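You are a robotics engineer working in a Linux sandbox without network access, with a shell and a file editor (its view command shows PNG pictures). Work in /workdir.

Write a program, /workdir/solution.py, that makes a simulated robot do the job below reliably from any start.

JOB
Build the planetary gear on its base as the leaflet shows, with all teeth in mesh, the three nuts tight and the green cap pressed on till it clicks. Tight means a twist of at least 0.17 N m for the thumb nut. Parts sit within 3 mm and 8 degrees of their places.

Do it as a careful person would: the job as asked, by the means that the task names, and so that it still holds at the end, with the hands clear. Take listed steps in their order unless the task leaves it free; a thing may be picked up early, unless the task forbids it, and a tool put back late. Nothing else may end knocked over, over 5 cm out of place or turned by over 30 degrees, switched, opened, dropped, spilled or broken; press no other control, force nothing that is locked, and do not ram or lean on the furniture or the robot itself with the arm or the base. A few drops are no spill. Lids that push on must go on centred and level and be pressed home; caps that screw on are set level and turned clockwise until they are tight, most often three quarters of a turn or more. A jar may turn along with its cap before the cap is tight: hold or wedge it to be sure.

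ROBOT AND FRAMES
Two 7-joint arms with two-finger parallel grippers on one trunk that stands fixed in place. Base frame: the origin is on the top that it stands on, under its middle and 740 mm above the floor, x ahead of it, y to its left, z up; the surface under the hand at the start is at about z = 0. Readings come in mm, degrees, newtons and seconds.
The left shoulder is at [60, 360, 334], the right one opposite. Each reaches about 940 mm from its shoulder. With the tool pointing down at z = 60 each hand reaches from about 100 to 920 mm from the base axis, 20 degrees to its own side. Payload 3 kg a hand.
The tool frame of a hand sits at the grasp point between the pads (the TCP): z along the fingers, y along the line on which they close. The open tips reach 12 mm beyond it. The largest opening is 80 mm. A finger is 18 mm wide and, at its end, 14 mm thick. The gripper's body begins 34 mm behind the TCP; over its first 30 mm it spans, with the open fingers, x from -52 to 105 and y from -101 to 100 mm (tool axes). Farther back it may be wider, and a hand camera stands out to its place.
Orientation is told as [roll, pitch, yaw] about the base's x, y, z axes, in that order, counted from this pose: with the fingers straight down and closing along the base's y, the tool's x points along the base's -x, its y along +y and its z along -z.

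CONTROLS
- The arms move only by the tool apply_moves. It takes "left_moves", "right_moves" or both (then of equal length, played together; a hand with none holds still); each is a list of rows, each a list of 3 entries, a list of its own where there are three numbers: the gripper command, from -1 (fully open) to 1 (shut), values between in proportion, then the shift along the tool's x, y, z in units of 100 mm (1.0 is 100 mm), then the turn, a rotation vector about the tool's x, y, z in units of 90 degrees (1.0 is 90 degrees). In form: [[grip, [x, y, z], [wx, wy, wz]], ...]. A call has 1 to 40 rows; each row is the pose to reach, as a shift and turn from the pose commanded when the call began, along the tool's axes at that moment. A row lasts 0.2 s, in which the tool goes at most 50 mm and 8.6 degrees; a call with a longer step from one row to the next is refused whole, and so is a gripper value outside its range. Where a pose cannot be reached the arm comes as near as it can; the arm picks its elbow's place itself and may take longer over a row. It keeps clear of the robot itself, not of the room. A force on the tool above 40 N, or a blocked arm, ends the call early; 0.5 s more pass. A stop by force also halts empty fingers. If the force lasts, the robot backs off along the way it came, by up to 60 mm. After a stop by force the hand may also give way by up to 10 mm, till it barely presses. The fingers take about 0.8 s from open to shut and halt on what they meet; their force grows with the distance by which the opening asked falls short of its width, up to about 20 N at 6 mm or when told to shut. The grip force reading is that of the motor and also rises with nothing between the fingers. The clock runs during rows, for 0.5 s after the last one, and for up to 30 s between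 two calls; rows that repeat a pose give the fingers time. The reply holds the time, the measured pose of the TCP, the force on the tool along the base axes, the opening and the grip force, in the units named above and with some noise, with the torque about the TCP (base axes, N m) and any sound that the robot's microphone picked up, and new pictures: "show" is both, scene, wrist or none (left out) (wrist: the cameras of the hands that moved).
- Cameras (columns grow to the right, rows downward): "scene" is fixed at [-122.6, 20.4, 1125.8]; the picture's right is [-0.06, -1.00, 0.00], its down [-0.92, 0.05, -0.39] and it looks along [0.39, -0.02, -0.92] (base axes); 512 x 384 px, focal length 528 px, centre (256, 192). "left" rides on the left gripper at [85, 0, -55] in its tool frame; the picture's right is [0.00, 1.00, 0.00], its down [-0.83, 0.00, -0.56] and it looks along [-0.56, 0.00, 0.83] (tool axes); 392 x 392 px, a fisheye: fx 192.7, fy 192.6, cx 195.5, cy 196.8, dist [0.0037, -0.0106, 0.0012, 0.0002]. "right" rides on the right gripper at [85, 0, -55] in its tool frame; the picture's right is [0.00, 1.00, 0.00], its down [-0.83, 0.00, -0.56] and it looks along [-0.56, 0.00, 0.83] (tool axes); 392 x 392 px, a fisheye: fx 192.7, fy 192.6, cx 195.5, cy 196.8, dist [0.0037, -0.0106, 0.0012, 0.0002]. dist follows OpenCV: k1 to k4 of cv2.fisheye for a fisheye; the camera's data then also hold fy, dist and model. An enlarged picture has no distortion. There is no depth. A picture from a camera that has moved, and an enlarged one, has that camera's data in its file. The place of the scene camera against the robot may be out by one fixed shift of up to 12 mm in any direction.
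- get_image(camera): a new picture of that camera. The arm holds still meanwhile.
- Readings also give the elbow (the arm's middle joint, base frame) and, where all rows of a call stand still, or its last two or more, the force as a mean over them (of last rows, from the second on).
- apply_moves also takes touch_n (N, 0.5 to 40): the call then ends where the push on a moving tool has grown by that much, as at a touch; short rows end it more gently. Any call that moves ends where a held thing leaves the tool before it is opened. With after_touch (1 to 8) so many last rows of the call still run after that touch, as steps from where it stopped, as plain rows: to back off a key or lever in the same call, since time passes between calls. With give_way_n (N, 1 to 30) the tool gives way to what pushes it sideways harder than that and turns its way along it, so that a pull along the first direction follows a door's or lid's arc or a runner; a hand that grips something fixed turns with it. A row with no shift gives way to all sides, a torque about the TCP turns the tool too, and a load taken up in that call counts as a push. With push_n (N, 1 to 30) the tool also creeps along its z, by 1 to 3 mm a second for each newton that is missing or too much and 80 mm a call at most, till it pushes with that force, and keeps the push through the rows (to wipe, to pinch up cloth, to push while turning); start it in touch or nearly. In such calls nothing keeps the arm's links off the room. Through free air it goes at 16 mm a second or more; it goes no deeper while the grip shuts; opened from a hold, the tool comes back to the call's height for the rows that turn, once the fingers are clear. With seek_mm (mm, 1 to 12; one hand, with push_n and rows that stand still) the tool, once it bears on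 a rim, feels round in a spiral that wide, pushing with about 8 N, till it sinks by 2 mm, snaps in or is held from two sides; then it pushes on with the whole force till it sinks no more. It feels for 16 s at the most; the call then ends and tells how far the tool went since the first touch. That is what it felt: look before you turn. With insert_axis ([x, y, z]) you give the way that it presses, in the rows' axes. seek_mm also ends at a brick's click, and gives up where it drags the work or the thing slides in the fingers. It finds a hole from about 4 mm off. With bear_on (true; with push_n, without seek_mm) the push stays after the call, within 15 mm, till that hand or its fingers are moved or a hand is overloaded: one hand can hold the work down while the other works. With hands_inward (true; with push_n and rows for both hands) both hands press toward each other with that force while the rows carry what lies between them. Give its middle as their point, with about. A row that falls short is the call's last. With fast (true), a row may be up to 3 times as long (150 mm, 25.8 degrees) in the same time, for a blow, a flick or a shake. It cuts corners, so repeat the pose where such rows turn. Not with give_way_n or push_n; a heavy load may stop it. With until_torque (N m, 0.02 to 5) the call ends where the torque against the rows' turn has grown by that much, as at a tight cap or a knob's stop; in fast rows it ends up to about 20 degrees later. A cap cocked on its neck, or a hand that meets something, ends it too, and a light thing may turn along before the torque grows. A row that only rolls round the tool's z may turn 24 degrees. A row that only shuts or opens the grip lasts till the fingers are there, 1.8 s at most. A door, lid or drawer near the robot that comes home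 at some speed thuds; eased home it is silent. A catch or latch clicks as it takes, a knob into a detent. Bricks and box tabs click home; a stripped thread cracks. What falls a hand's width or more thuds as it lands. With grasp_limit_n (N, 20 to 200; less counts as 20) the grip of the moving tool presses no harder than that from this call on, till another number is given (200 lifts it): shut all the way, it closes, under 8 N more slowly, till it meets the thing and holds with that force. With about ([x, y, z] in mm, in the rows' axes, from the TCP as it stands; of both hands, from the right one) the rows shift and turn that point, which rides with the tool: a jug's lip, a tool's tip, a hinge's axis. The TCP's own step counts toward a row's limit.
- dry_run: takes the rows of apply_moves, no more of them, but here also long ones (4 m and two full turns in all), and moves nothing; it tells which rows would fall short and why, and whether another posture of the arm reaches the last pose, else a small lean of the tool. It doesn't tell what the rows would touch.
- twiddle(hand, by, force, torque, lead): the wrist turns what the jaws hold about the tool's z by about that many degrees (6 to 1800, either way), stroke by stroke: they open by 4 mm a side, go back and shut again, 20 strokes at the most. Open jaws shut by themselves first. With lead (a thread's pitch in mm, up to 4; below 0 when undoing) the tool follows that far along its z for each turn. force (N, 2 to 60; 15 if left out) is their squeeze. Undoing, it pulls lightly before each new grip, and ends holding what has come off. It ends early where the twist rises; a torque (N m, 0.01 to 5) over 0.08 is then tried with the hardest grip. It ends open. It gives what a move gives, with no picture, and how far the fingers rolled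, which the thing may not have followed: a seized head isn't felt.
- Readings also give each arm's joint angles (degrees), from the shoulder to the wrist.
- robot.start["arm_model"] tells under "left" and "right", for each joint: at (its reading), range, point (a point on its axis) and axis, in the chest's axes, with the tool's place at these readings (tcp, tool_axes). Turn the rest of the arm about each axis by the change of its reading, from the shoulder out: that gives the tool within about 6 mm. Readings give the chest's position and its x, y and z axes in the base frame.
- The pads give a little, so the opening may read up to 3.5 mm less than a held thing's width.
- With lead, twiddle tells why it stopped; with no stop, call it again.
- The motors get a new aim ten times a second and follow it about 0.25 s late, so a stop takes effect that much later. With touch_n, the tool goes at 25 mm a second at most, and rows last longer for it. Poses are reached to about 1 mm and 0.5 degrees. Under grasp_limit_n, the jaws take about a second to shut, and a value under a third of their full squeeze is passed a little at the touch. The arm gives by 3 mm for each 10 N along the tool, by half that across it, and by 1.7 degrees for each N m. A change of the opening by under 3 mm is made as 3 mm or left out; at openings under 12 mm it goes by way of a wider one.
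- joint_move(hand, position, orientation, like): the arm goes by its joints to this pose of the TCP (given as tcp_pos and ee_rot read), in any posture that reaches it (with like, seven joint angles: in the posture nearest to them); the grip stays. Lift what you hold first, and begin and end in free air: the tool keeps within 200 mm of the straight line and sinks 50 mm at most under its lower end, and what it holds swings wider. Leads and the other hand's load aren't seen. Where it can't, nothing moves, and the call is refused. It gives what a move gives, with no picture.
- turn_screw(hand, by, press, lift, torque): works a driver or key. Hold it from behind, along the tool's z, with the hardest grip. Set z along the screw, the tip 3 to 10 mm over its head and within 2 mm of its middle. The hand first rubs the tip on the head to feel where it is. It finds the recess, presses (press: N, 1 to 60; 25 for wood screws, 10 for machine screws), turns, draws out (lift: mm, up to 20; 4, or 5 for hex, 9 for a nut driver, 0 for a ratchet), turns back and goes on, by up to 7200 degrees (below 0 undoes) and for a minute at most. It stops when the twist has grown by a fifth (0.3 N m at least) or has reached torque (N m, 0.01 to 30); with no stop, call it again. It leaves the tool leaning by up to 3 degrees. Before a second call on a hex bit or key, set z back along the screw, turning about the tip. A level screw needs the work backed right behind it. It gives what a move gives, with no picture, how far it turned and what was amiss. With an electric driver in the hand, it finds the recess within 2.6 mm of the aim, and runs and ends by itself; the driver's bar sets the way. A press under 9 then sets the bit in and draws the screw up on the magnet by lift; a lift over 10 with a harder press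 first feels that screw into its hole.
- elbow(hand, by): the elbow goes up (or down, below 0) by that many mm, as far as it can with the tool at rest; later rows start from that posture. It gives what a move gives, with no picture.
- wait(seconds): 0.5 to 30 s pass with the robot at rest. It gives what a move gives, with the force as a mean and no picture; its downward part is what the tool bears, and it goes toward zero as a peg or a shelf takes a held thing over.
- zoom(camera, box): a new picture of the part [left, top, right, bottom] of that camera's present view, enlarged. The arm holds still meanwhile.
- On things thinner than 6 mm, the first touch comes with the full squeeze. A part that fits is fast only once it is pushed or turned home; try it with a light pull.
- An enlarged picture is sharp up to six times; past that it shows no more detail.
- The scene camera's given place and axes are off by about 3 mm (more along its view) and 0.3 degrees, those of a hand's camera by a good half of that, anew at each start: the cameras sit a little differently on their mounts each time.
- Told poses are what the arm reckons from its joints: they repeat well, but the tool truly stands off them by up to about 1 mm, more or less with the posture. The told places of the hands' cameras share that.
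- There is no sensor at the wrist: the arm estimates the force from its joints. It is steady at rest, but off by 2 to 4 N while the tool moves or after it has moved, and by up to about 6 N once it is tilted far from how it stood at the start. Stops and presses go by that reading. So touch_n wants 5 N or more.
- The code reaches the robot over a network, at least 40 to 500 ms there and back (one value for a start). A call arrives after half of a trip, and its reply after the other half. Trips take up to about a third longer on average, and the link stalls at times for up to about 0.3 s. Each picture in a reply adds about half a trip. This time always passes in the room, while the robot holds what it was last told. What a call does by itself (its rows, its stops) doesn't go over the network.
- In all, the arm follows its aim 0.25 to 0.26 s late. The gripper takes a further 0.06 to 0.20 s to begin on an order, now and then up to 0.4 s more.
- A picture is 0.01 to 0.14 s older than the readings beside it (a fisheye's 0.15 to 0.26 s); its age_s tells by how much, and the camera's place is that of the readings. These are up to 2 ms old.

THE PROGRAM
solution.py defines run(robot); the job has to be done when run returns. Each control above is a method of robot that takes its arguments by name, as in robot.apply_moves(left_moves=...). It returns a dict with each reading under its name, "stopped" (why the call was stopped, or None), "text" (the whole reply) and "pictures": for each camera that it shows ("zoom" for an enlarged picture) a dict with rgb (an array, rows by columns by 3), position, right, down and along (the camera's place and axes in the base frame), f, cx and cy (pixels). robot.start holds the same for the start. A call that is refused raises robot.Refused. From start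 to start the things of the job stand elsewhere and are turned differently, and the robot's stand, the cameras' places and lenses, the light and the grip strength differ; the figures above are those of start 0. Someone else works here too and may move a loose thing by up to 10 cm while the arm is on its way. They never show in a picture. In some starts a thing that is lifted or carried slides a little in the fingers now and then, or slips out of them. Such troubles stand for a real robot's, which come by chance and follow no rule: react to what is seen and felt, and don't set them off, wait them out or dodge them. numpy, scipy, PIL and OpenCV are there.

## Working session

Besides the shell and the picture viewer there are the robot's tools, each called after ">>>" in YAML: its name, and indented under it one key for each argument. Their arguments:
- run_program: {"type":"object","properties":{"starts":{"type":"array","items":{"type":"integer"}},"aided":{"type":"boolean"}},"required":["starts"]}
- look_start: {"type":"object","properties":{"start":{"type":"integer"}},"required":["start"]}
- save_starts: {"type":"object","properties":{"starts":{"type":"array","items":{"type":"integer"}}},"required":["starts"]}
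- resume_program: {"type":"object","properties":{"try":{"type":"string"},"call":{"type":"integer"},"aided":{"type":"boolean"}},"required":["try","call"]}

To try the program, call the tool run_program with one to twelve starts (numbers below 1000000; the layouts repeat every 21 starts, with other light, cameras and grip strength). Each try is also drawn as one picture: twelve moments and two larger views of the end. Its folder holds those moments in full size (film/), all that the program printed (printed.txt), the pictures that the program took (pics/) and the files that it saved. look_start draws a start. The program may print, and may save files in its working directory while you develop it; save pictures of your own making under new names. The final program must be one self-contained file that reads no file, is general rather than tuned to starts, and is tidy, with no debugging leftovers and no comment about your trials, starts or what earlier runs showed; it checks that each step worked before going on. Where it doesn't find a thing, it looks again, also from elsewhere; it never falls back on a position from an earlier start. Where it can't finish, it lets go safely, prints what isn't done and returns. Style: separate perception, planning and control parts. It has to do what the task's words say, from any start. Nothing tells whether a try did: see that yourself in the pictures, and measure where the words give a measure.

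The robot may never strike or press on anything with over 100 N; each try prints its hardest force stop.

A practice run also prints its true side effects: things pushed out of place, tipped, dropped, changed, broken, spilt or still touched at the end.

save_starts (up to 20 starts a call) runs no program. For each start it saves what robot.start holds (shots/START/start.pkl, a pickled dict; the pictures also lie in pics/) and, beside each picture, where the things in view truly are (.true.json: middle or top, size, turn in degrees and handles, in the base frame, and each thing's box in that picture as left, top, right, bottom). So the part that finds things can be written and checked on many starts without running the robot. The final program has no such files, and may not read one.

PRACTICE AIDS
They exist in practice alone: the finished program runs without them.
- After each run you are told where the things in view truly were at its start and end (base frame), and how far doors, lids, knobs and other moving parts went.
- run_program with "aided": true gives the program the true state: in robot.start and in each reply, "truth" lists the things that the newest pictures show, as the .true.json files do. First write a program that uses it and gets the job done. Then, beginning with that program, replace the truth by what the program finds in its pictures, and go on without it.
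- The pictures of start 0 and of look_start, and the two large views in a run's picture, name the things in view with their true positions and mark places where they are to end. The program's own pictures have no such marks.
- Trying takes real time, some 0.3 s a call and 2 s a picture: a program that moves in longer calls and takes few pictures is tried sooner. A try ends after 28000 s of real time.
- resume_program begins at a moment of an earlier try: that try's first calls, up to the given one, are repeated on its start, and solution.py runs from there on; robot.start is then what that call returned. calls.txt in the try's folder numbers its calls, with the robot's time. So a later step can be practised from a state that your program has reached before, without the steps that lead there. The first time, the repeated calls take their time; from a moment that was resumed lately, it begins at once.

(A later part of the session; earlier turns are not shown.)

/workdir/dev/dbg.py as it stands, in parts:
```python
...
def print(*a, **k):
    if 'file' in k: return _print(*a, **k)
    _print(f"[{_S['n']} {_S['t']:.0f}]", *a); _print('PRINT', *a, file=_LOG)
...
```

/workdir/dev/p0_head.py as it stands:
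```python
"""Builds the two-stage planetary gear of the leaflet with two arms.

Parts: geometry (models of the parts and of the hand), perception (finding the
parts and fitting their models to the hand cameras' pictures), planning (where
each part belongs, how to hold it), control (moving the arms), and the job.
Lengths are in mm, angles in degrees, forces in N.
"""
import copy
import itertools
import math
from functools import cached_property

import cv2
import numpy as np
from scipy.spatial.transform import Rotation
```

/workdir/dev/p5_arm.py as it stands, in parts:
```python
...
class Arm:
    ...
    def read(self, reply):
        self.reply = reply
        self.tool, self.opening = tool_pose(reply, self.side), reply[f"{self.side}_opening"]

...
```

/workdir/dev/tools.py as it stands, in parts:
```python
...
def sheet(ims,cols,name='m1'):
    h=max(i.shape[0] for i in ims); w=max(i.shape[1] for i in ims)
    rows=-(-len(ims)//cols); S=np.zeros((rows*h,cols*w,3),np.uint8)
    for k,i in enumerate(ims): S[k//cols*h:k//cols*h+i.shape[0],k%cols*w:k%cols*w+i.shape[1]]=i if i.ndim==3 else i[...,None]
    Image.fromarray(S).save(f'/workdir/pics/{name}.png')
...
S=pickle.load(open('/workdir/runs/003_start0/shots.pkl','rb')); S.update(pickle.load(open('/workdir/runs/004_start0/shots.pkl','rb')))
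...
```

```bash
cd /workdir/runs/008_start0; ls; cut -c1-330 log.txt | head -70; wc -l /workdir/dev/p*.py
```

```text
L0005_survey.jpg
L0005_survey.pkl
L0006_survey.jpg
L0006_survey.pkl
L0011_sight_bush.jpg
L0011_sight_bush.pkl
L0019_held_bush.jpg
L0019_held_bush.pkl
L0025_held_bush.jpg
L0025_held_bush.pkl
L0031_held_bush.jpg
L0031_held_bush.pkl
L0042_survey.jpg
L0042_survey.pkl
L0043_survey.jpg
L0043_survey.pkl
L0048_sight_bush.jpg
L0048_sight_bush.pkl
L0056_held_bush.jpg
L0056_held_bush.pkl
L0061_held_bush.jpg
L0061_held_bush.pkl
L0066_held_bush.jpg
L0066_held_bush.pkl
S0006.pkl
S0043.pkl
calls.txt
film
film.png
log.txt
pics
printed.txt
solution.py
[0 0] MOUNT {'left': array([ 1.02, -2.01,  0.7 ]), 'right': array([ 0.66,  0.22, -2.25])}
[1 2]   apply r 6  [543.3, -133.1, 329.9] [0.0, 0.0, 0.0] F [0.7, -2.2, -1.1] T [0.13, 0.07, -0.14] o 80.0 q7 25.0  right joints allow a turn about the tool's z of: [90.0, -230.0]
[2 4]   apply r 7  [429.7, -299.7, 329.8] [-0.1, 19.9, -0.1] F [1.1, -1.1, 0.9] T [-0.01, 0.04, -0.13] o 80.0 q7 8.3  right joints allow a turn about the tool's z of: [110.0, -280.0]
[3 5]   apply l 3  [525.8, 323.0, 330.0] [0.0, -0.1, 0.0] F [-0.6, -1.4, 0.9] T [0.12, -0.09, -0.09] o 80.0 q7 3.6  left joints allow a turn about the tool's z of: [220.0, -120.0]
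[4 7]   apply l 5  [429.8, 300.0, 330.1] [0.1, 19.9, -0.1] F [-0.6, -0.6, 0.9] T [0.02, -0.08, 0.01] o 80.0 q7 5.6  left joints allow a turn about the tool's z of: [220.0, -120.0]
[5 7]   get_image {'camera': 'left'}
[6 7]   get_image {'camera': 'right'}
[6 7] SURVEY base [294.    -9.08   0.  ] yaw 0.0 tilt 0.0 leaflet [524.  -5.   4.] [('ring', [215.0, -144.0], 20), ('ring', [159.0, 72.0], 15), ('bridge', [429.0, -345.0], 0), ('wheel', [466.0, 370.0], 0), ('planet', [267.0, 254.0], -15), ('planet', [175.0, -376.0], 0), ('planet', [198.0, 264.0], 10), ('planet', [208.0, -277.0],
[6 7] === FILL ['bush']
[7 22]   apply r 14  [342.7, -642.4, 299.9] [0.1, 0.1, -45.0] F [1.7, -1.1, 0.5] T [0.03, 0.11, -0.14] o 80.0 q7 11.6  right joints allow a turn about the tool's z of: [120.0, -260.0]
[9 22] PLAN bush left cost 6.9 lean 0.0 [519.72 245.44  14.2 ] [474. -14.  14. 104.] -> [294.    -9.08  26.2 ] [437. -58.  26.  58.]
[10 26]   apply l 18  [519.9, 245.5, 64.2] [0.1, 0.0, 90.0] F [-0.6, -1.3, 0.7] T [0.12, 0.0, 0.14] o 43.0 q7 108.6  left joints allow a turn about the tool's z of: [360.0, -60.0]
[11 26]   zoom {'camera': 'left', 'box': [158, 164, 238, 245]}
[11 26] SIGHT bush support 0.99 [520.63 244.48  -0.26] yaw -0.0 tilt 0.4 moved [ 0.91 -0.96 -0.26]
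[13 26] PLAN bush left cost 7.5 lean 0.0 [520.63 244.38  13.94] [475. -14.  14. 104.] -> [294.    -9.08  26.2 ] [437. -58.  26.  58.]
[14 29]   apply l 5  [520.6, 244.2, 30.5] [-0.2, -0.4, 90.1] F [-1.3, -0.4, 0.4] T [0.04, -0.13, 0.19] o 43.0 q7 106.3  left joints allow a turn about the tool's z of: [360.0, -60.0]
[15 30]   apply l 4 {'touch_n': 8.0} [520.4, 244.3, 14.1] [-0.2, -0.4, 90.0] F [-1.3, -0.6, 1.2] T [0.05, -0.13, 0.25] o 43.0 q7 102.2  left joints allow a turn about the tool's z of: [360.0, -60.0]
[16 31]   apply l 2  [520.3, 244.4, 14.0] [-0.2, -0.4, 90.0] F [-1.3, -0.7, 1.2] T [0.04, -0.13, 0.26] o 26.7 q7 102.2  left joints allow a turn about the tool's z of: [360.0, -60.0]
[17 37]   apply l 24  [293.4, -8.9, 61.2] [-0.3, -0.1, 0.2] F [0.6, -0.7, 0.2] T [0.07, 0.06, 0.18] o 26.7 q7 69.0  left joints allow a turn about the tool's z of: [310.0, -110.0]
[18 38]   apply l 1  [294.2, -9.3, 56.0] [-0.3, -0.1, 0.2] F [1.0, -1.7, 0.4] T [0.16, 0.19, 0.16] o 26.7 q7 69.5  left joints allow a turn about the tool's z of: [310.0, -110.0]
[19 38]   zoom {'camera': 'left', 'box': [138, 166, 259, 288]}
[19 38] GEAR cpu 0.1 base 0.73 [297.97 -10.37  -0.86] yaw 0.1 tilt 0.1 moved [ 3.97 -1.29 -0.86]
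[19 38]    HELD bush 0.99 shift [-2.9   0.11  0.85] turn [-0.03 -1.25  0.  ]
[19 38] SEAT [295.42 -10.4   26.32] [-0.25  1.27 -0.  ]
[20 39]   apply l 2  [295.4, -9.7, 47.9] [-0.3, 1.2, -0.2] F [-0.4, -2.6, 0.6] T [0.29, -0.07, 0.09] o 26.7 q7 67.4  left joints allow a turn about the tool's z of: [310.0, -110.0]
[21 40]   apply l 3  [295.2, -10.7, 42.2] [-0.3, 1.2, -0.3] F [-0.4, -2.7, 1.4] T [0.34, 0.01, 0.04] o 26.7 q7 68.0  left joints allow a turn about the tool's z of: [310.0, -110.0]
[22 42]   apply l 5 {'touch_n': 8.0} [295.8, -10.5, 35.0] [-0.2, 1.2, 0.2] F [-0.7, -1.1, 1.7] T [0.16, 0.05, 0.09] o 26.7 q7 69.0  left joints allow a turn about the tool's z of: [310.0, -110.0]
[23 43]   apply l 3 {'touch_n': 8.0} [295.3, -10.4, 28.2] [-0.3, 1.1, 0.2] F [-1.5, 0.9, 4.7] T [0.17, 0.02, 0.14] o 26.7 q7 69.7  left joints allow a turn about the tool's z of: [310.0, -110.0]
[23 43] LOWER short 1.88 off [-0.12 -0.    1.88]
[24 45]   apply l 5  [294.7, -10.1, 56.1] [-0.3, 1.2, 0.2] F [-0.5, 0.0, 0.1] T [0.06, 0.02, -0.01] o 26.7 q7 67.0  left joints allow a turn about the tool's z of: [310.0, -110.0]
[25 45]   zoom {'camera': 'left', 'box': [139, 171, 256, 289]}
[25 45] GEAR cpu 0.1 base 0.85 [299.69 -10.05  -1.05] yaw 0.1 tilt 0.1 moved [ 1.72  0.32 -1.05]
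[25 45]    HELD bush 0.97 shift [-0.31  0.03  0.1 ] turn [-0.06 -0.92  0.  ]
[25 45] SEAT [297.09 -10.12  26.28] [-0.31  2.19 -0.01]
[26 46]   apply l 2  [296.5, -10.3, 46.9] [-0.2, 2.0, 0.1] F [-0.5, -0.5, 1.7] T [-0.04, 0.02, 0.02] o 26.7 q7 66.2  left joints allow a turn about the tool's z of: [310.0, -110.0]
[27 47]   apply l 3  [297.3, -10.5, 42.2] [-0.2, 2.0, 0.2] F [0.0, -1.1, 1.7] T [0.11, 0.03, -0.03] o 26.7 q7 66.6  left joints allow a turn about the tool's z of: [310.0, -110.0]
[28 49]   apply l 5 {'touch_n': 8.0} [295.7, -10.3, 35.8] [-0.2, 2.1, 0.1] F [-3.7, -0.7, 2.6] T [0.19, -0.03, 0.1] o 26.7 q7 67.1  left joints allow a turn about the tool's z of: [310.0, -110.0]
[29 50]   apply l 3 {'touch_n': 8.0} [295.7, -10.3, 27.8] [-0.1, 2.5, 0.0] F [-3.1, 0.9, 4.9] T [-0.05, 0.12, 0.06] o 26.7 q7 67.0  left joints allow a turn about the tool's z of: [310.0, -110.0]
[29 50] LOWER short 1.52 off [-1.39 -0.18  1.52]
[30 52]   apply l 5  [296.9, -9.9, 55.5] [-0.1, 2.5, 0.0] F [0.0, 0.1, -0.2] T [0.03, 0.06, -0.01] o 26.7 q7 64.3  left joints allow a turn about the tool's z of: [310.0, -110.0]
[31 52]   zoom {'camera': 'left', 'box': [139, 172, 256, 289]}
[31 52] GEAR cpu 0.1 base 0.85 [301.16 -10.03  -0.81] yaw 0.1 tilt 0.0 moved [ 1.47  0.02 -0.81]
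[31 52]    HELD bush 0.99 shift [ 0.04 -0.   -0.19] turn [-0.05 -1.82  0.  ]
[31 52] SEAT [299.06 -10.08  26.39] [-0.37  4.01 -0.01]
[32 53]   apply l 2  [298.9, -10.1, 47.7] [-0.5, 4.1, 0.0] F [-0.3, -0.5, -0.9] T [0.04, -0.01, 0.12] o 26.7 q7 62.0  left joints allow a turn about the tool's z of: [310.0, -110.0]
[33 54]   apply l 3  [299.0, -10.0, 43.0] [-0.5, 4.1, 0.0] F [-0.3, -0.2, 0.0] T [-0.01, -0.03, 0.08] o 26.7 q7 62.3  left joints allow a turn about the tool's z of: [310.0, -110.0]
[34 56]   apply l 5 {'touch_n': 8.0} [299.5, -10.1, 41.0] [-0.5, 4.1, 0.0] F [-0.9, -0.6, -0.2] T [0.03, -0.08, 0.02] o 26.7 q7 62.4 stopped in row 4 (left hand): the force on the tool changed by as much as was asked; the commanded pose now lies on the row's line, as far along as the tool got left joints allow a turn about the t
[34 56] LOWER short 14.61 off [ 0.44 -0.02 14.61]
PRINT the bush does not go into its place
[35 59]   apply l 14  [437.7, -30.9, 30.2] [-0.3, 3.9, -0.1] F [-2.0, -1.1, 0.7] T [0.09, -0.22, 0.11] o 26.7 q7 52.3  left joints allow a turn about the tool's z of: [290.0, -110.0]
[36 61]   apply l 5 {'touch_n': 6.0} [437.8, -30.9, 14.9] [-0.3, 3.9, -0.1] F [-2.5, -0.4, 1.1] T [-0.01, -0.18, 0.06] o 26.7 q7 52.7  left joints allow a turn about the tool's z of: [290.0, -110.0]
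[37 62]   apply l 1  [437.7, -30.9, 14.8] [-0.3, 3.9, -0.1] F [-2.5, -0.3, 1.4] T [-0.03, -0.21, 0.09] o 34.7 q7 52.7  left joints allow a turn about the tool's z of: [290.0, -110.0]
[38 64]   apply l 5  [440.7, -30.6, 59.5] [-0.3, 3.9, -0.1] F [-1.6, -0.2, 1.8] T [0.04, -0.07, 0.0] o 34.7 q7 51.1  left joints allow a turn about the tool's z of: [290.0, -110.0]
[39 66]   apply l 8  [440.2, -30.3, 200.8] [-0.3, 3.9, -0.1] F [-0.6, -2.1, 1.9] T [0.22, -0.04, -0.01] o 79.7 q7 46.0  left joints allow a turn about the tool's z of: [290.0, -70.0]
[40 70]   apply l 14  [430.2, 298.5, 331.3] [0.0, 19.7, 0.0] F [0.7, 0.1, 1.7] T [0.03, 0.1, -0.1] o 79.7 q7 6.5  left joints allow a turn about the tool's z of: [220.0, -120.0]
[41 73]   apply r 14  [429.8, -299.7, 331.4] [0.0, 19.7, 0.0] F [0.9, -2.1, 0.8] T [0.0, -0.2, -0.33] o 80.0 q7 8.0  right joints allow a turn about the tool's z of: [110.0, -280.0]
[42 73]   get_image {'camera': 'left'}
[43 73]   get_image {'camera': 'right'}
[43 73] SURVEY base [301.16 -10.03  -0.81] yaw 0.1 tilt 0.0 leaflet [524.  -5.   4.] [('ring', [215.0, -144.0], 20), ('ring', [160.0, 72.0], 15), ('bridge', [429.0, -344.0], 0), ('wheel', [466.0, 370.0], 0), ('planet', [199.0, 264.0], -10), ('planet', [267.0, 254.0], -15), ('planet', [176.0, -376.0], 0), ('planet', [206.0, -277.
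[43 73] === FILL ['bush']
[44 85]   apply l 14  [343.3, 642.3, 302.5] [0.1, -0.4, 44.8] F [-0.1, 0.6, 0.0] T [-0.15, 0.04, 0.12] o 79.7 q7 8.6  left joints allow a turn about the tool's z of: [260.0, -120.0]
[46 85] PLAN bush right cost 6.3 lean 0.0 [437.96 -30.8   14.2 ] [501.  41.  14. -11.] -> [301.16 -10.04  25.39] [425.  55.  25. -55.]
[47 88]   apply r 14  [437.8, -29.9, 66.2] [0.3, -0.2, 29.7] F [1.0, -1.5, 1.1] T [-0.09, 0.02, -0.2] o 43.0 q7 17.4  right joints allow a turn about the tool's z of: [150.0, -260.0]
[48 88]   zoom {'camera': 'right', 'box': [150, 157, 236, 243]}
[48 88] SIGHT bush support 0.99 [437.49 -30.71  -1.23] yaw 0.0 tilt 0.5 moved [-0.47  0.09 -1.23]
[50 88] PLAN bush right cost 11.3 lean 0.0 [437.38 -30.73  12.97] [501.  41.  13. -11.] -> [301.16 -10.04  25.39] [425.  55.  25. -55.]
[51 91]   apply r 5  [437.1, -29.5, 32.0] [0.0, -0.5, 30.2] F [0.4, -2.1, 1.2] T [0.02, 0.0, -0.12] o 43.0 q7 19.0  right joints allow a turn about the tool's z of: [150.0, -260.0]
[52 92]   apply r 4 {'touch_n': 8.0} [437.3, -30.0, 14.4] [0.0, -0.5, 30.2] F [-0.3, -0.8, 0.7] T [-0.07, 0.01, -0.17] o 43.0 q7 19.6  right joints allow a turn about the tool's z of: [150.0, -270.0]
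[53 93]   apply r 2  [437.3, -29.6, 15.0] [0.0, -0.5, 30.2] F [0.1, -0.9, 0.2] T [-0.04, 0.07, -0.24] o 26.7 q7 19.6  right joints allow a turn about the tool's z of: [150.0, -270.0]
[54 97]   apply r 15  [301.5, -9.4, 64.0] [0.2, -0.1, 0.3] F [0.4, -2.1, -0.5] T [0.09, 0.03, -0.14] o 26.7 q7 61.7  right joints allow a turn about the tool's z of: [110.0, -310.0]
   16 /workdir/dev/p0_head.py
  224 /workdir/dev/p1_geom.py
   96 /workdir/dev/p1b_parts.py
  206 /workdir/dev/p2_view.py
  190 /workdir/dev/p3_find.py
  277 /workdir/dev/p4_plan.py
  146 /workdir/dev/p5_arm.py
  323 /workdir/dev/p6_job.py
 1478 total
```

```bash
cd /workdir; cat > dev/mont.py <<'E'
import sys,glob,cv2,numpy as np
# usage: mont.py run pattern... -> pics/m1.png
run=glob.glob(f'/workdir/runs/{sys.argv[1]}*')[0]
cols=int(sys.argv[2]); fs=[f for p in sys.argv[3:] for f in sorted(glob.glob(f'{run}/L*{p}*.jpg'))]
size=min(784,1568//cols)
ims=[cv2.resize(cv2.imread(f),(size,size),interpolation=cv2.INTER_AREA) for f in fs]
while len(ims)%cols: ims.append(ims[0]*0)
cv2.imwrite('/workdir/pics/m1.png',np.vstack([np.hstack(ims[i:i+cols]) for i in range(0,len(ims),cols)]))
E
python3 dev/mont.py 008 2 0011 0019 0031 0056; cut -c1-230 runs/008_start0/log.txt | tail -n +71
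```

```text
[55 98]   apply r 1  [302.0, -9.1, 59.6] [0.3, -0.1, 0.3] F [0.1, -1.6, -0.4] T [0.0, 0.0, -0.16] o 26.7 q7 62.0  right joints allow a turn about the tool's z of: [110.0, -310.0]
[56 98]   zoom {'camera': 'right', 'box': [133, 161, 252, 281]}
[56 98] GEAR cpu 0.1 base 0.92 [299.36 -10.58  -2.87] yaw 0.1 tilt 0.4 moved [-1.8  -0.55 -2.87]
[56 98]    HELD bush 1.00 shift [-1.38 -0.01  0.23] turn [-0.13 -1.27  0.  ]
[56 98] SEAT [298.78 -10.61  25.61] [0.03 1.2  0.33]
[57 99]   apply r 2  [298.1, -9.3, 48.2] [0.3, 1.2, 0.4] F [1.6, -2.0, 0.0] T [0.06, 0.14, -0.14] o 26.7 q7 60.8  right joints allow a turn about the tool's z of: [110.0, -310.0]
[58 100]   apply r 3  [298.6, -9.5, 42.7] [0.3, 1.2, 0.4] F [0.7, -1.4, 1.3] T [-0.05, 0.02, -0.15] o 26.7 q7 61.2  right joints allow a turn about the tool's z of: [110.0, -310.0]
[59 102]   apply r 5 {'touch_n': 8.0} [299.5, -9.9, 40.9] [0.2, 1.2, 0.3] F [0.3, -1.8, 0.0] T [-0.05, 0.0, -0.14] o 26.7 q7 61.2 stopped in row 5 (right hand): the force on the tool changed by as much as was asked; the commanded 
[59 102] LOWER short 15.29 off [ 0.72  0.71 15.29]
[60 103]   apply r 3  [298.4, -10.5, 55.8] [-0.3, 1.2, 0.3] F [0.2, -2.1, -1.2] T [-0.02, -0.11, -0.17] o 26.7 q7 60.6  right joints allow a turn about the tool's z of: [110.0, -310.0]
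[61 103]   zoom {'camera': 'right', 'box': [137, 165, 252, 282]}
[61 103] GEAR cpu 0.2 base 0.89 [299.47  -9.82  -1.81] yaw 0.1 tilt 0.0 moved [ 0.11  0.76 -1.81]
[61 103]    HELD bush 0.92 shift [ 1.82 -0.06 -1.09] turn [ 0.72 14.83  0.1 ]
[61 103] SEAT [296.79  -9.96  25.35] [  0.75 -13.63   0.33]
[62 105]   apply r 5  [295.8, -10.4, 46.2] [0.6, -13.6, 0.5] F [-0.3, -1.8, -0.4] T [0.05, -0.24, -0.05] o 26.7 q7 96.4  right joints allow a turn about the tool's z of: [110.0, -330.0]
[63 106]   apply r 3  [296.1, -10.0, 41.7] [0.7, -13.5, 0.4] F [-0.6, -2.4, -0.1] T [0.12, -0.22, -0.01] o 26.7 q7 96.6  right joints allow a turn about the tool's z of: [110.0, -330.0]
[64 108]   apply r 5 {'touch_n': 8.0} [295.9, -10.2, 40.8] [0.6, -13.5, 0.4] F [-0.2, -2.0, -1.1] T [-0.01, -0.22, 0.02] o 26.7 q7 96.7 stopped in row 4 (right hand): the force on the tool changed by as much as was asked; the comm
[64 108] LOWER short 15.45 off [-0.89 -0.24 15.45]
[65 109]   apply r 3  [297.2, -9.8, 54.7] [0.6, -13.5, 0.4] F [0.2, -1.9, -1.0] T [-0.04, -0.16, -0.15] o 26.7 q7 95.0  right joints allow a turn about the tool's z of: [110.0, -320.0]
[66 109]   zoom {'camera': 'right', 'box': [134, 160, 252, 279]}
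[66 109] GEAR cpu 0.1 base 0.94 [300.33 -10.2   -0.75] yaw 0.0 tilt 0.1 moved [ 0.86 -0.38 -0.75]
[66 109]    HELD bush 0.91 shift [ 0.23  0.01 -0.11] turn [-0.24  4.2  -0.02]
[66 109] SEAT [296.81 -10.31  26.14] [  0.52 -17.83   0.26]
[67 110]   apply r 2  [297.5, -9.7, 46.9] [0.5, -18.0, 0.2] F [0.4, -1.1, 0.1] T [0.02, 0.0, -0.05] o 26.7 q7 102.6  right joints allow a turn about the tool's z of: [100.0, -330.0]
[68 112]   apply r 3  [297.5, -10.5, 42.3] [0.5, -17.9, 0.3] F [0.5, -0.5, 0.3] T [0.0, 0.05, -0.09] o 26.7 q7 98.6  right joints allow a turn about the tool's z of: [110.0, -330.0]
[69 113]   apply r 5 {'touch_n': 8.0} [297.5, -10.3, 42.0] [0.5, -17.9, 0.3] F [0.2, -0.5, 1.6] T [-0.05, 0.0, -0.11] o 26.7 q7 98.6 stopped in row 2 (right hand): the force on the tool changed by as much as was asked; the command
[69 113] LOWER short 15.86 off [ 0.69  0.01 15.86]
PRINT the bush does not go into its place
PRINT Stopped because the bush does not go into its place. Not done: bush, carrier 1, ring 1, planet 1a, planet 1b, planet 1c, sun 1, carrier 2, ring 2, planet 2a, planet 2b, planet 2c, sun 2, bridge, nut a, nut b, nut c, wheel, c
[70 115]   apply r 8  [297.1, -11.2, 199.5] [0.4, -17.9, 0.3] F [0.0, -2.1, -1.1] T [0.07, -0.02, -0.05] o 26.7 q7 96.1  right joints allow a turn about the tool's z of: [20.0, -320.0]
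[71 120]   apply r 22  [340.6, -643.1, 298.1] [0.3, 0.0, -45.0] F [1.5, -2.1, -0.5] T [0.04, 0.14, -0.13] o 26.7 q7 41.8  right joints allow a turn about the tool's z of: [110.0, -260.0]
```

View /workdir/pics/m1.png

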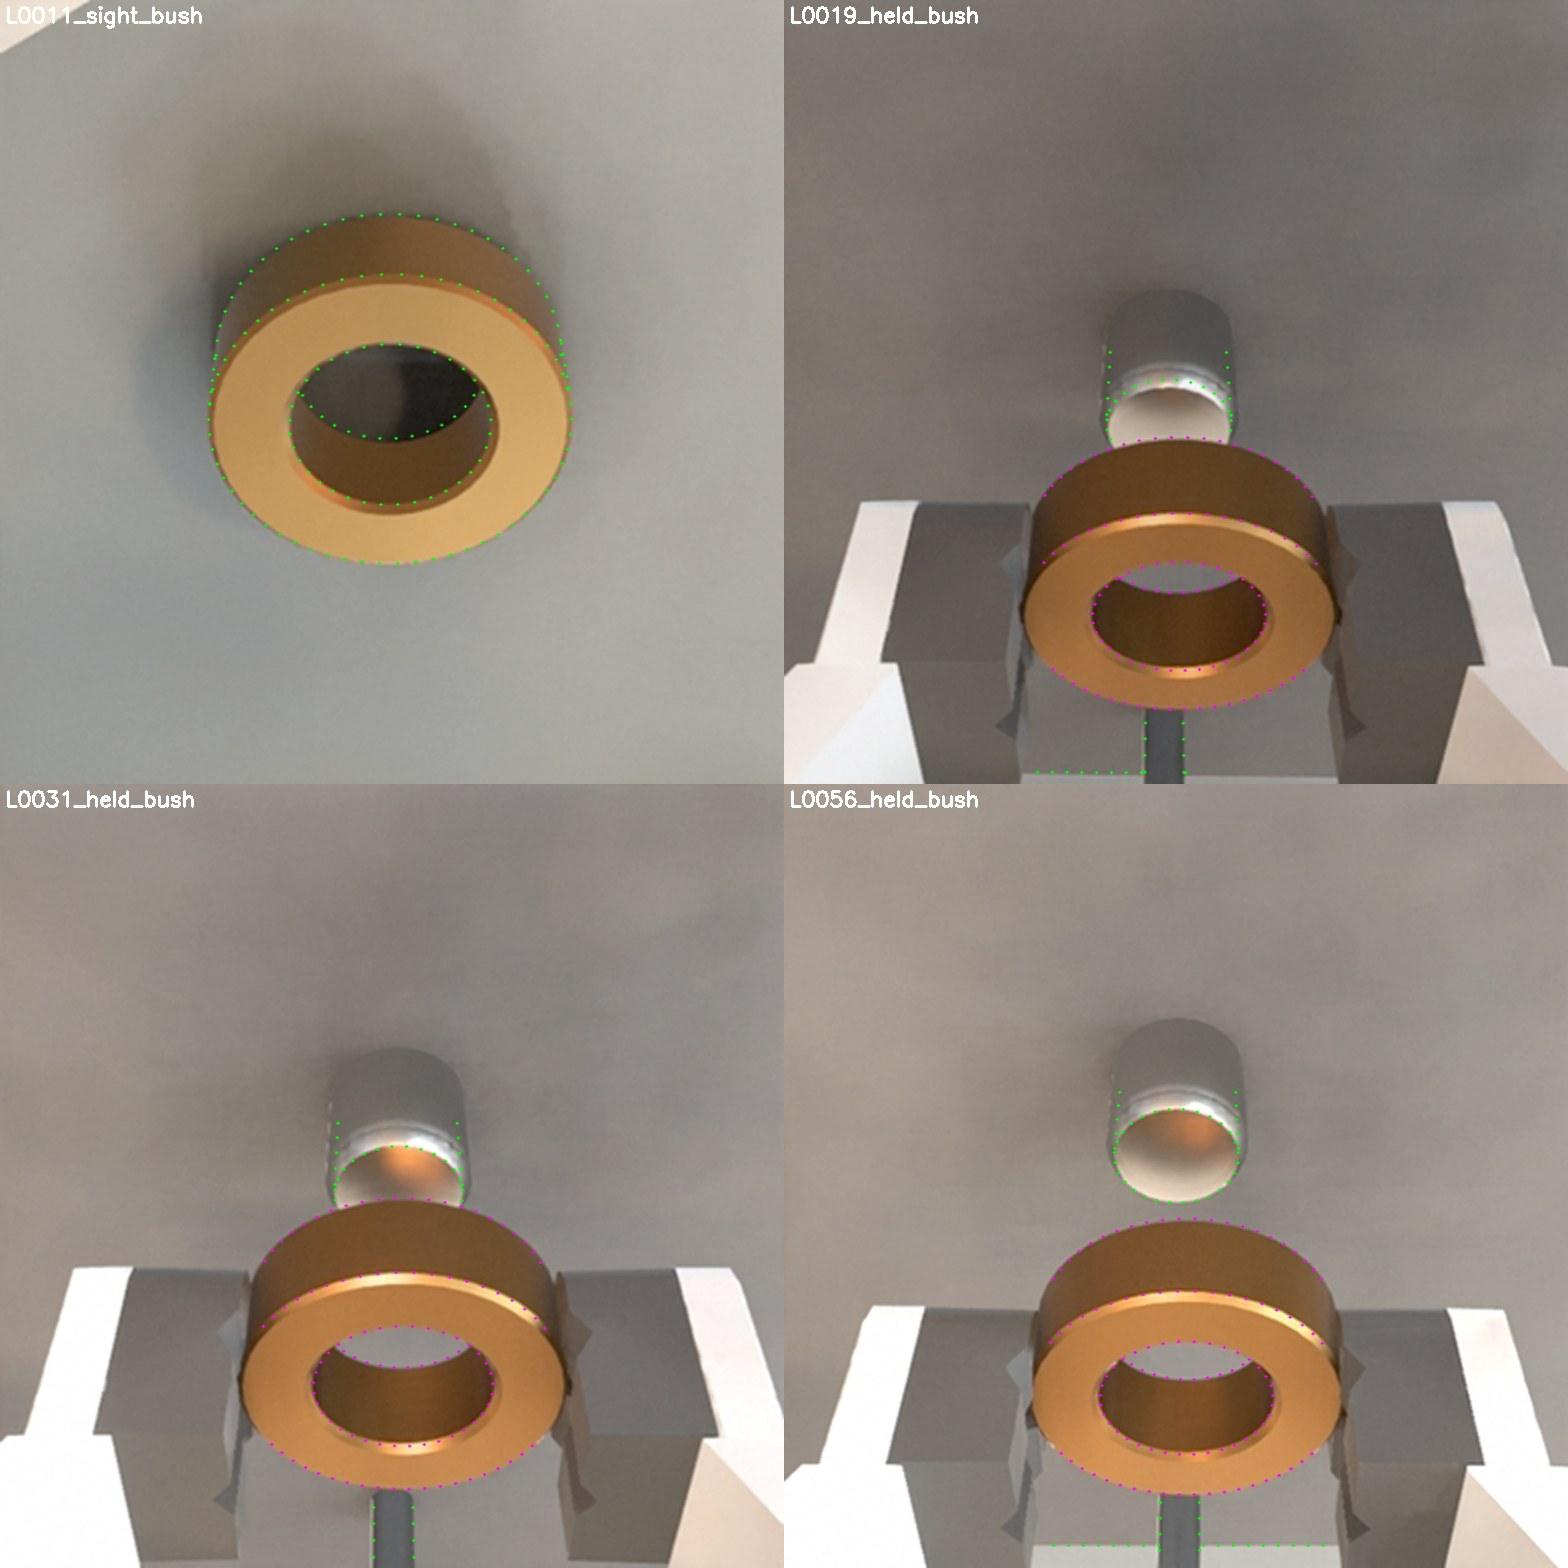

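```bash
cd /workdir/dev; cat tools.py cal.py cal_shapes.py | cut -c1-260; python3 -c "
exec(open('tools.py').read()); print({k:(round(v['f']),v['position'].round()) for k,v in S.items()})"
```

```text
import numpy as np, cv2, pickle
from PIL import Image
from lib0 import project
def ortho(pic,c,z,half,ppm,grid=5,yaw=0):
    n=int(2*half*ppm); a=(np.arange(n)+.5)/ppm-half
    X,Y=np.meshgrid(a,-a); cs,sn=np.cos(np.radians(yaw)),np.sin(np.radians(yaw))
    P=np.stack([c[0]+cs*X-sn*Y,c[1]+sn*X+cs*Y,np.full_like(X,z)],-1)
    u=project(pic,P).astype(np.float32)-0.5
    im=cv2.remap(pic['rgb'],u[...,0],u[...,1],cv2.INTER_CUBIC)
    if grid:
        for g in np.arange(-(half//grid)*grid,half+.01,grid):
            for h in np.arange(-(half//grid)*grid,half+.01,grid):
                cv2.circle(im,(int((g+half)*ppm),int((half-h)*ppm)),2 if (g==0 or h==0) else 1,(0,0,0) if (g%(2*grid) or h%(2*grid)) else (0,255,255),-1)
    return im
def sheet(ims,cols,name='m1'):
    h=max(i.shape[0] for i in ims); w=max(i.shape[1] for i in ims)
    rows=-(-len(ims)//cols); S=np.zeros((rows*h,cols*w,3),np.uint8)
    for k,i in enumerate(ims): S[k//cols*h:k//cols*h+i.shape[0],k%cols*w:k%cols*w+i.shape[1]]=i if i.ndim==3 else i[...,None]
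    Image.fromarray(S).save(f'/workdir/pics/{name}.png')
def ray(pic,u):
    d=pic['along']+pic['right']*(u[0]-pic['cx'])/pic['f']+pic['down']*(u[1]-pic['cy'])/pic['f']; return d/np.linalg.norm(d)
def tri(obs):
    A=np.zeros((3,3));b=np.zeros(3)
    for p,u in obs:
        d=ray(p,u); M=np.eye(3)-np.outer(d,d); A+=M; b+=M@p['position']
    X=np.linalg.solve(A,b); return X.round(1),[np.round(project(p,X)-u,1) for p,u in obs]
S=pickle.load(open('/workdir/runs/003_start0/shots.pkl','rb')); S.update(pickle.load(open('/workdir/runs/004_start0/shots.pkl','rb')))
S.update(pickle.load(open('/workdir/runs/005_start0/shots.pkl','rb')))
for f in ('p0_head.py','p1_geom.py','p2_view.py','cal_shapes.py'): exec(open('/workdir/dev/'+f).read())
from tools import S,sheet
import pickle,copy
def campose(p):
    M=np.array([p['right'],p['down'],p['along']]).T; u,_,v=np.linalg.svd(M); return Pose(u@v,p['position'])
def overlay(v,items,k=2):
    im=cv2.resize((255*(v.rgb/255.)**.7).astype(np.uint8),None,fx=k,fy=k,interpolation=cv2.INTER_CUBIC)
    for px,col in items:
        for x,y in px: cv2.circle(im,(int(((x+.5)*k-.5)*8),int(((y+.5)*k-.5)*8)),7,col,-1,cv2.LINE_AA,3)
    return im
obs=dict(bush=['bush_top','bush_obl'],wheel=['wheel_top','wheel_obl'],sun=['sun_top','sun_obl'],planet=['planet_top','planet_obl'],nut=['nut_top','nut_obl'],
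 carrier=['carrier_obl','carrier-60','carrier0'],ring=['ring-120','ring-60','base-60'],base=['base0','base-60','base-120'],cap=['cap'],bridge=['bridge0','bridge60','bridge_obl'])
P0=dict(bush=[520,245,0],wheel=[466,369,0],sun=[439,293,15],planet=[266,252,19],nut=[426,85,0],carrier=[374,196.5,170],ring=[159,69.6,16],base=[298,-10,0],cap=[541,455,0],bridge=[431.6,-344,1])
D=dict(
 bush=dict(ro=13.9,ri=7.8,z1=8.8,z0=0.2),
 carrier=dict(hub=14,hex=15.5,w=8,L=45,rc=6,t=4.2,pin=3.9,pz=21.4,pr=36),
 planet=dict(r0=14.3,w0=2,r1=17.3,w1=2.2,r2=20.3,w2=.9,t=10.5,z0=1.4,hub=8.8,hz=17.8,bore=4.5),
 sun=dict(r0=14.3,w0=2,r1=17.3,w1=2.2,r2=20.3,w2=.9,t=10.5,z0=1.4,hub=11.7,hz=19.8,hex=14.6,xz=24.8),
 ring=dict(ro=66.3,r0=57.3,w0=1.8,r2=52,w2=3.6,z0=14,z1=24.8,br=74,bo=9.4,bi=3.6,bz0=.2,bz1=24.8),
 bridge=dict(br=74,bo=9.4,bi=3.6,z0=10.5,z1=15.8,w=8,ro=22,ri=14.2,cz0=10.5,bz0=.2),
 wheel=dict(ro=25.9,z0=16.5,z1=27.9,sh=13.5,ri=8.1,sz0=.2),
 nut=dict(ro=12.2,z0=3.5,z1=12.8,sh=7.5,ri=4.0),
 cap=dict(ro=10.7,z0=7.5,z1=15.7,sh=7.5),
 base=dict(h=90,xa=-80,xb=98,t=12,stub=6.8,sz=26,pr=74,post=2.9,pz=87.5,z0=.1),
)
def make(k,d):
    g=type('g',(),d)
    if k=='bush': return Shape([Prism(circle(g.ro,count=60),g.z0,g.z1,[circle(g.ri,count=36)])])
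    if k=='carrier':
        arc=[(g.L-g.rc+g.rc*math.sin(a),-g.w+g.rc-g.rc*math.cos(a)) for a in np.linspace(0,np.pi/2,5)]
        x0=math.sqrt(g.hub**2-g.w**2); a0=math.degrees(math.asin(g.w/g.hub))
        arm=[(x0,-g.w)]+arc+[(x,-y) for x,y in arc[::-1]]+[polar(g.hub,a)[:2] for a in np.linspace(a0,120-a0,6)[:-1]]
        return Shape([Prism(repeated(arm,3),0,g.t,[hexagon(g.hex)])]+[Prism(circle(g.pin,polar(g.pr,a),24),g.t,g.pz) for a in (0,120,240)])
    if k in('planet','sun'):
        T=toothed([(g.r0,g.w0),(g.r1,g.w1),(g.r2,g.w2)],12)
        if k=='planet': return Shape([Prism(T,g.z0,g.t),Prism(circle(g.hub,count=40),g.t,g.hz,[circle(g.bore,count=24)])])
        return Shape([Prism(T,g.z0,g.t),Prism(circle(g.hub,count=48),g.t,g.hz),Prism(hexagon(g.hex),g.hz,g.xz)])
    if k=='ring':
        return Shape([Prism(circle(g.ro,count=144),g.z0,g.z1,[toothed([(g.r2,g.w2),(g.r0,g.w0)],36)@about_z(5)[:2,:2].T])]+[Prism(circle(g.bo,polar(g.br,a),32),g.bz0,g.bz1,[circle(g.bi,polar(g.br,a),24)]) for a in (0,120,240)],2.5)
    if k=='bridge':
        return Shape([Prism(circle(g.ro,count=60),g.cz0,g.z1,[circle(g.ri,count=48)])]+[Prism(rectangle(17,g.br-6,-g.w,g.w)@about_z(a)[:2,:2].T,g.z0,g.z1) for a in (0,120,240)]+[Prism(circle(g.bo,polar(g.br,a),32),g.bz0,g.z1,[circle(g.bi,polar(g.br,a),24)]) fo
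    if k=='wheel': return Shape([Prism(circle(g.ro,count=96),g.z0,g.z1,[circle(g.ri,count=36)]),Prism(circle(g.sh,count=48),g.sz0,g.z0)])
    if k=='nut': return Shape([Prism(circle(g.ro,count=56),g.z0,g.z1,[circle(g.ri,count=24)]),Prism(circle(g.sh,count=32),0,g.z0,[circle(g.ri,count=24)])])
    if k=='cap': return Shape([Prism(circle(g.ro,count=48),g.z0,g.z1),Prism(circle(g.sh,count=36),0,g.z0)])
    if k=='base':
        return Shape([Prism(rectangle(g.xa,g.xb,-g.h,g.h),g.z0,g.t),Prism(circle(g.stub,count=32),g.t,g.sz)]+[Prism(circle(g.post,polar(g.pr,a),24),g.t,g.pz) for a in (0,120,240)],2.5)
{'bush_top': (712, array([520., 245., 130.])), 'bush_obl': (1028, array([463., 145., 100.])), 'wheel_top': (396, array([467., 369., 139.])), 'wheel_obl': (715, array([367., 310., 109.])), 'sun_top': (502, array([440., 292., 136.])), 'sun_obl': (863, array([324., 293., 106.])), 'carrier_top': (91, array([365., 198., 136.])), 'carrier_obl': (430, array([249., 198., 106.])), 'planet_top': (506, array([267., 252., 134.])), 'planet_obl': (826, array([183., 251., 111.])), 'nut_top': (337, array([439.,  95.,  86.])), 'nut_obl': (1028, array([327.,  26., 101.])), 'base': (91, array([315.,   6., 215.])), 'ring': (159, array([187., 110., 215.])), 'bridge_top': (91, array([ 449., -343.,  133.])), 'bridge_obl': (213, array([ 348., -285.,  103.])), 'leaf0': (856, array([344., -19., 355.])), 'leaf1': (1010, array([344., -19., 355.])), 'leaf2': (1010, array([344., -19., 355.])), 'leaf3': (877, array([344., -19., 355.])), 'leaf4': (957, array([344., -19., 355.])), 'leaf5': (1085, array([344., -19., 355.])), 'leaf6': (1083, array([344., -19., 355.])), 'leaf7': (973, array([344., -19., 355.])), 'base0': (406, array([169.,   5., 245.])), 'base-60': (407, array([242., 132., 245.])), 'base-120': (407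, array([388., 132., 245.])), 'ring-120': (404, array([224., 170., 181.])), 'ring-60': (355, array([135., 129., 204.])), 'carrier-60': (466, array([341., 241., 151.])), 'carrier0': (448, array([267., 198., 111.])), 'cap': (794, array([430., 455., 102.])), 'bridge0': (403, array([ 337., -344.,  174.])), 'bridge60': (352, array([ 417., -400.,  198.])), 'hand': (193, array([ 419., -185.,  385.])), 'hand_y': (470, array([ 379., -203.,  251.])), 'hand_z': (458, array([ 380., -203.,  251.])), 'wheel_held': (476, array([382., 368., 143.])), 'wheel_under': (1121, array([ 379., -203.,  251.])), 'sun_held': (476, array([354., 293., 138.])), 'sun_under': (1121, array([ 380., -203.,  251.])), 'cap_held': (476, array([456., 454., 132.])), 'cap_under': (1121, array([ 379., -203.,  251.])), 'nut_held': (476, array([341.,  85., 128.])), 'nut_under': (1121, array([ 380., -203.,  251.]))}
```

```bash
cd /workdir/dev; python3 -c "
exec(open('tools.py').read())
f=lambda k: cv2.resize((255*(S[k]['rgb']/255.)**.7).astype(np.uint8),(520,520),interpolation=cv2.INTER_CUBIC)
sheet([f(k) for k in ('planet_obl','sun_obl','nut_obl','wheel_obl','cap','carrier_obl','sun_under','nut_under','wheel_under')],3)"
```

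```text
(no output)
```

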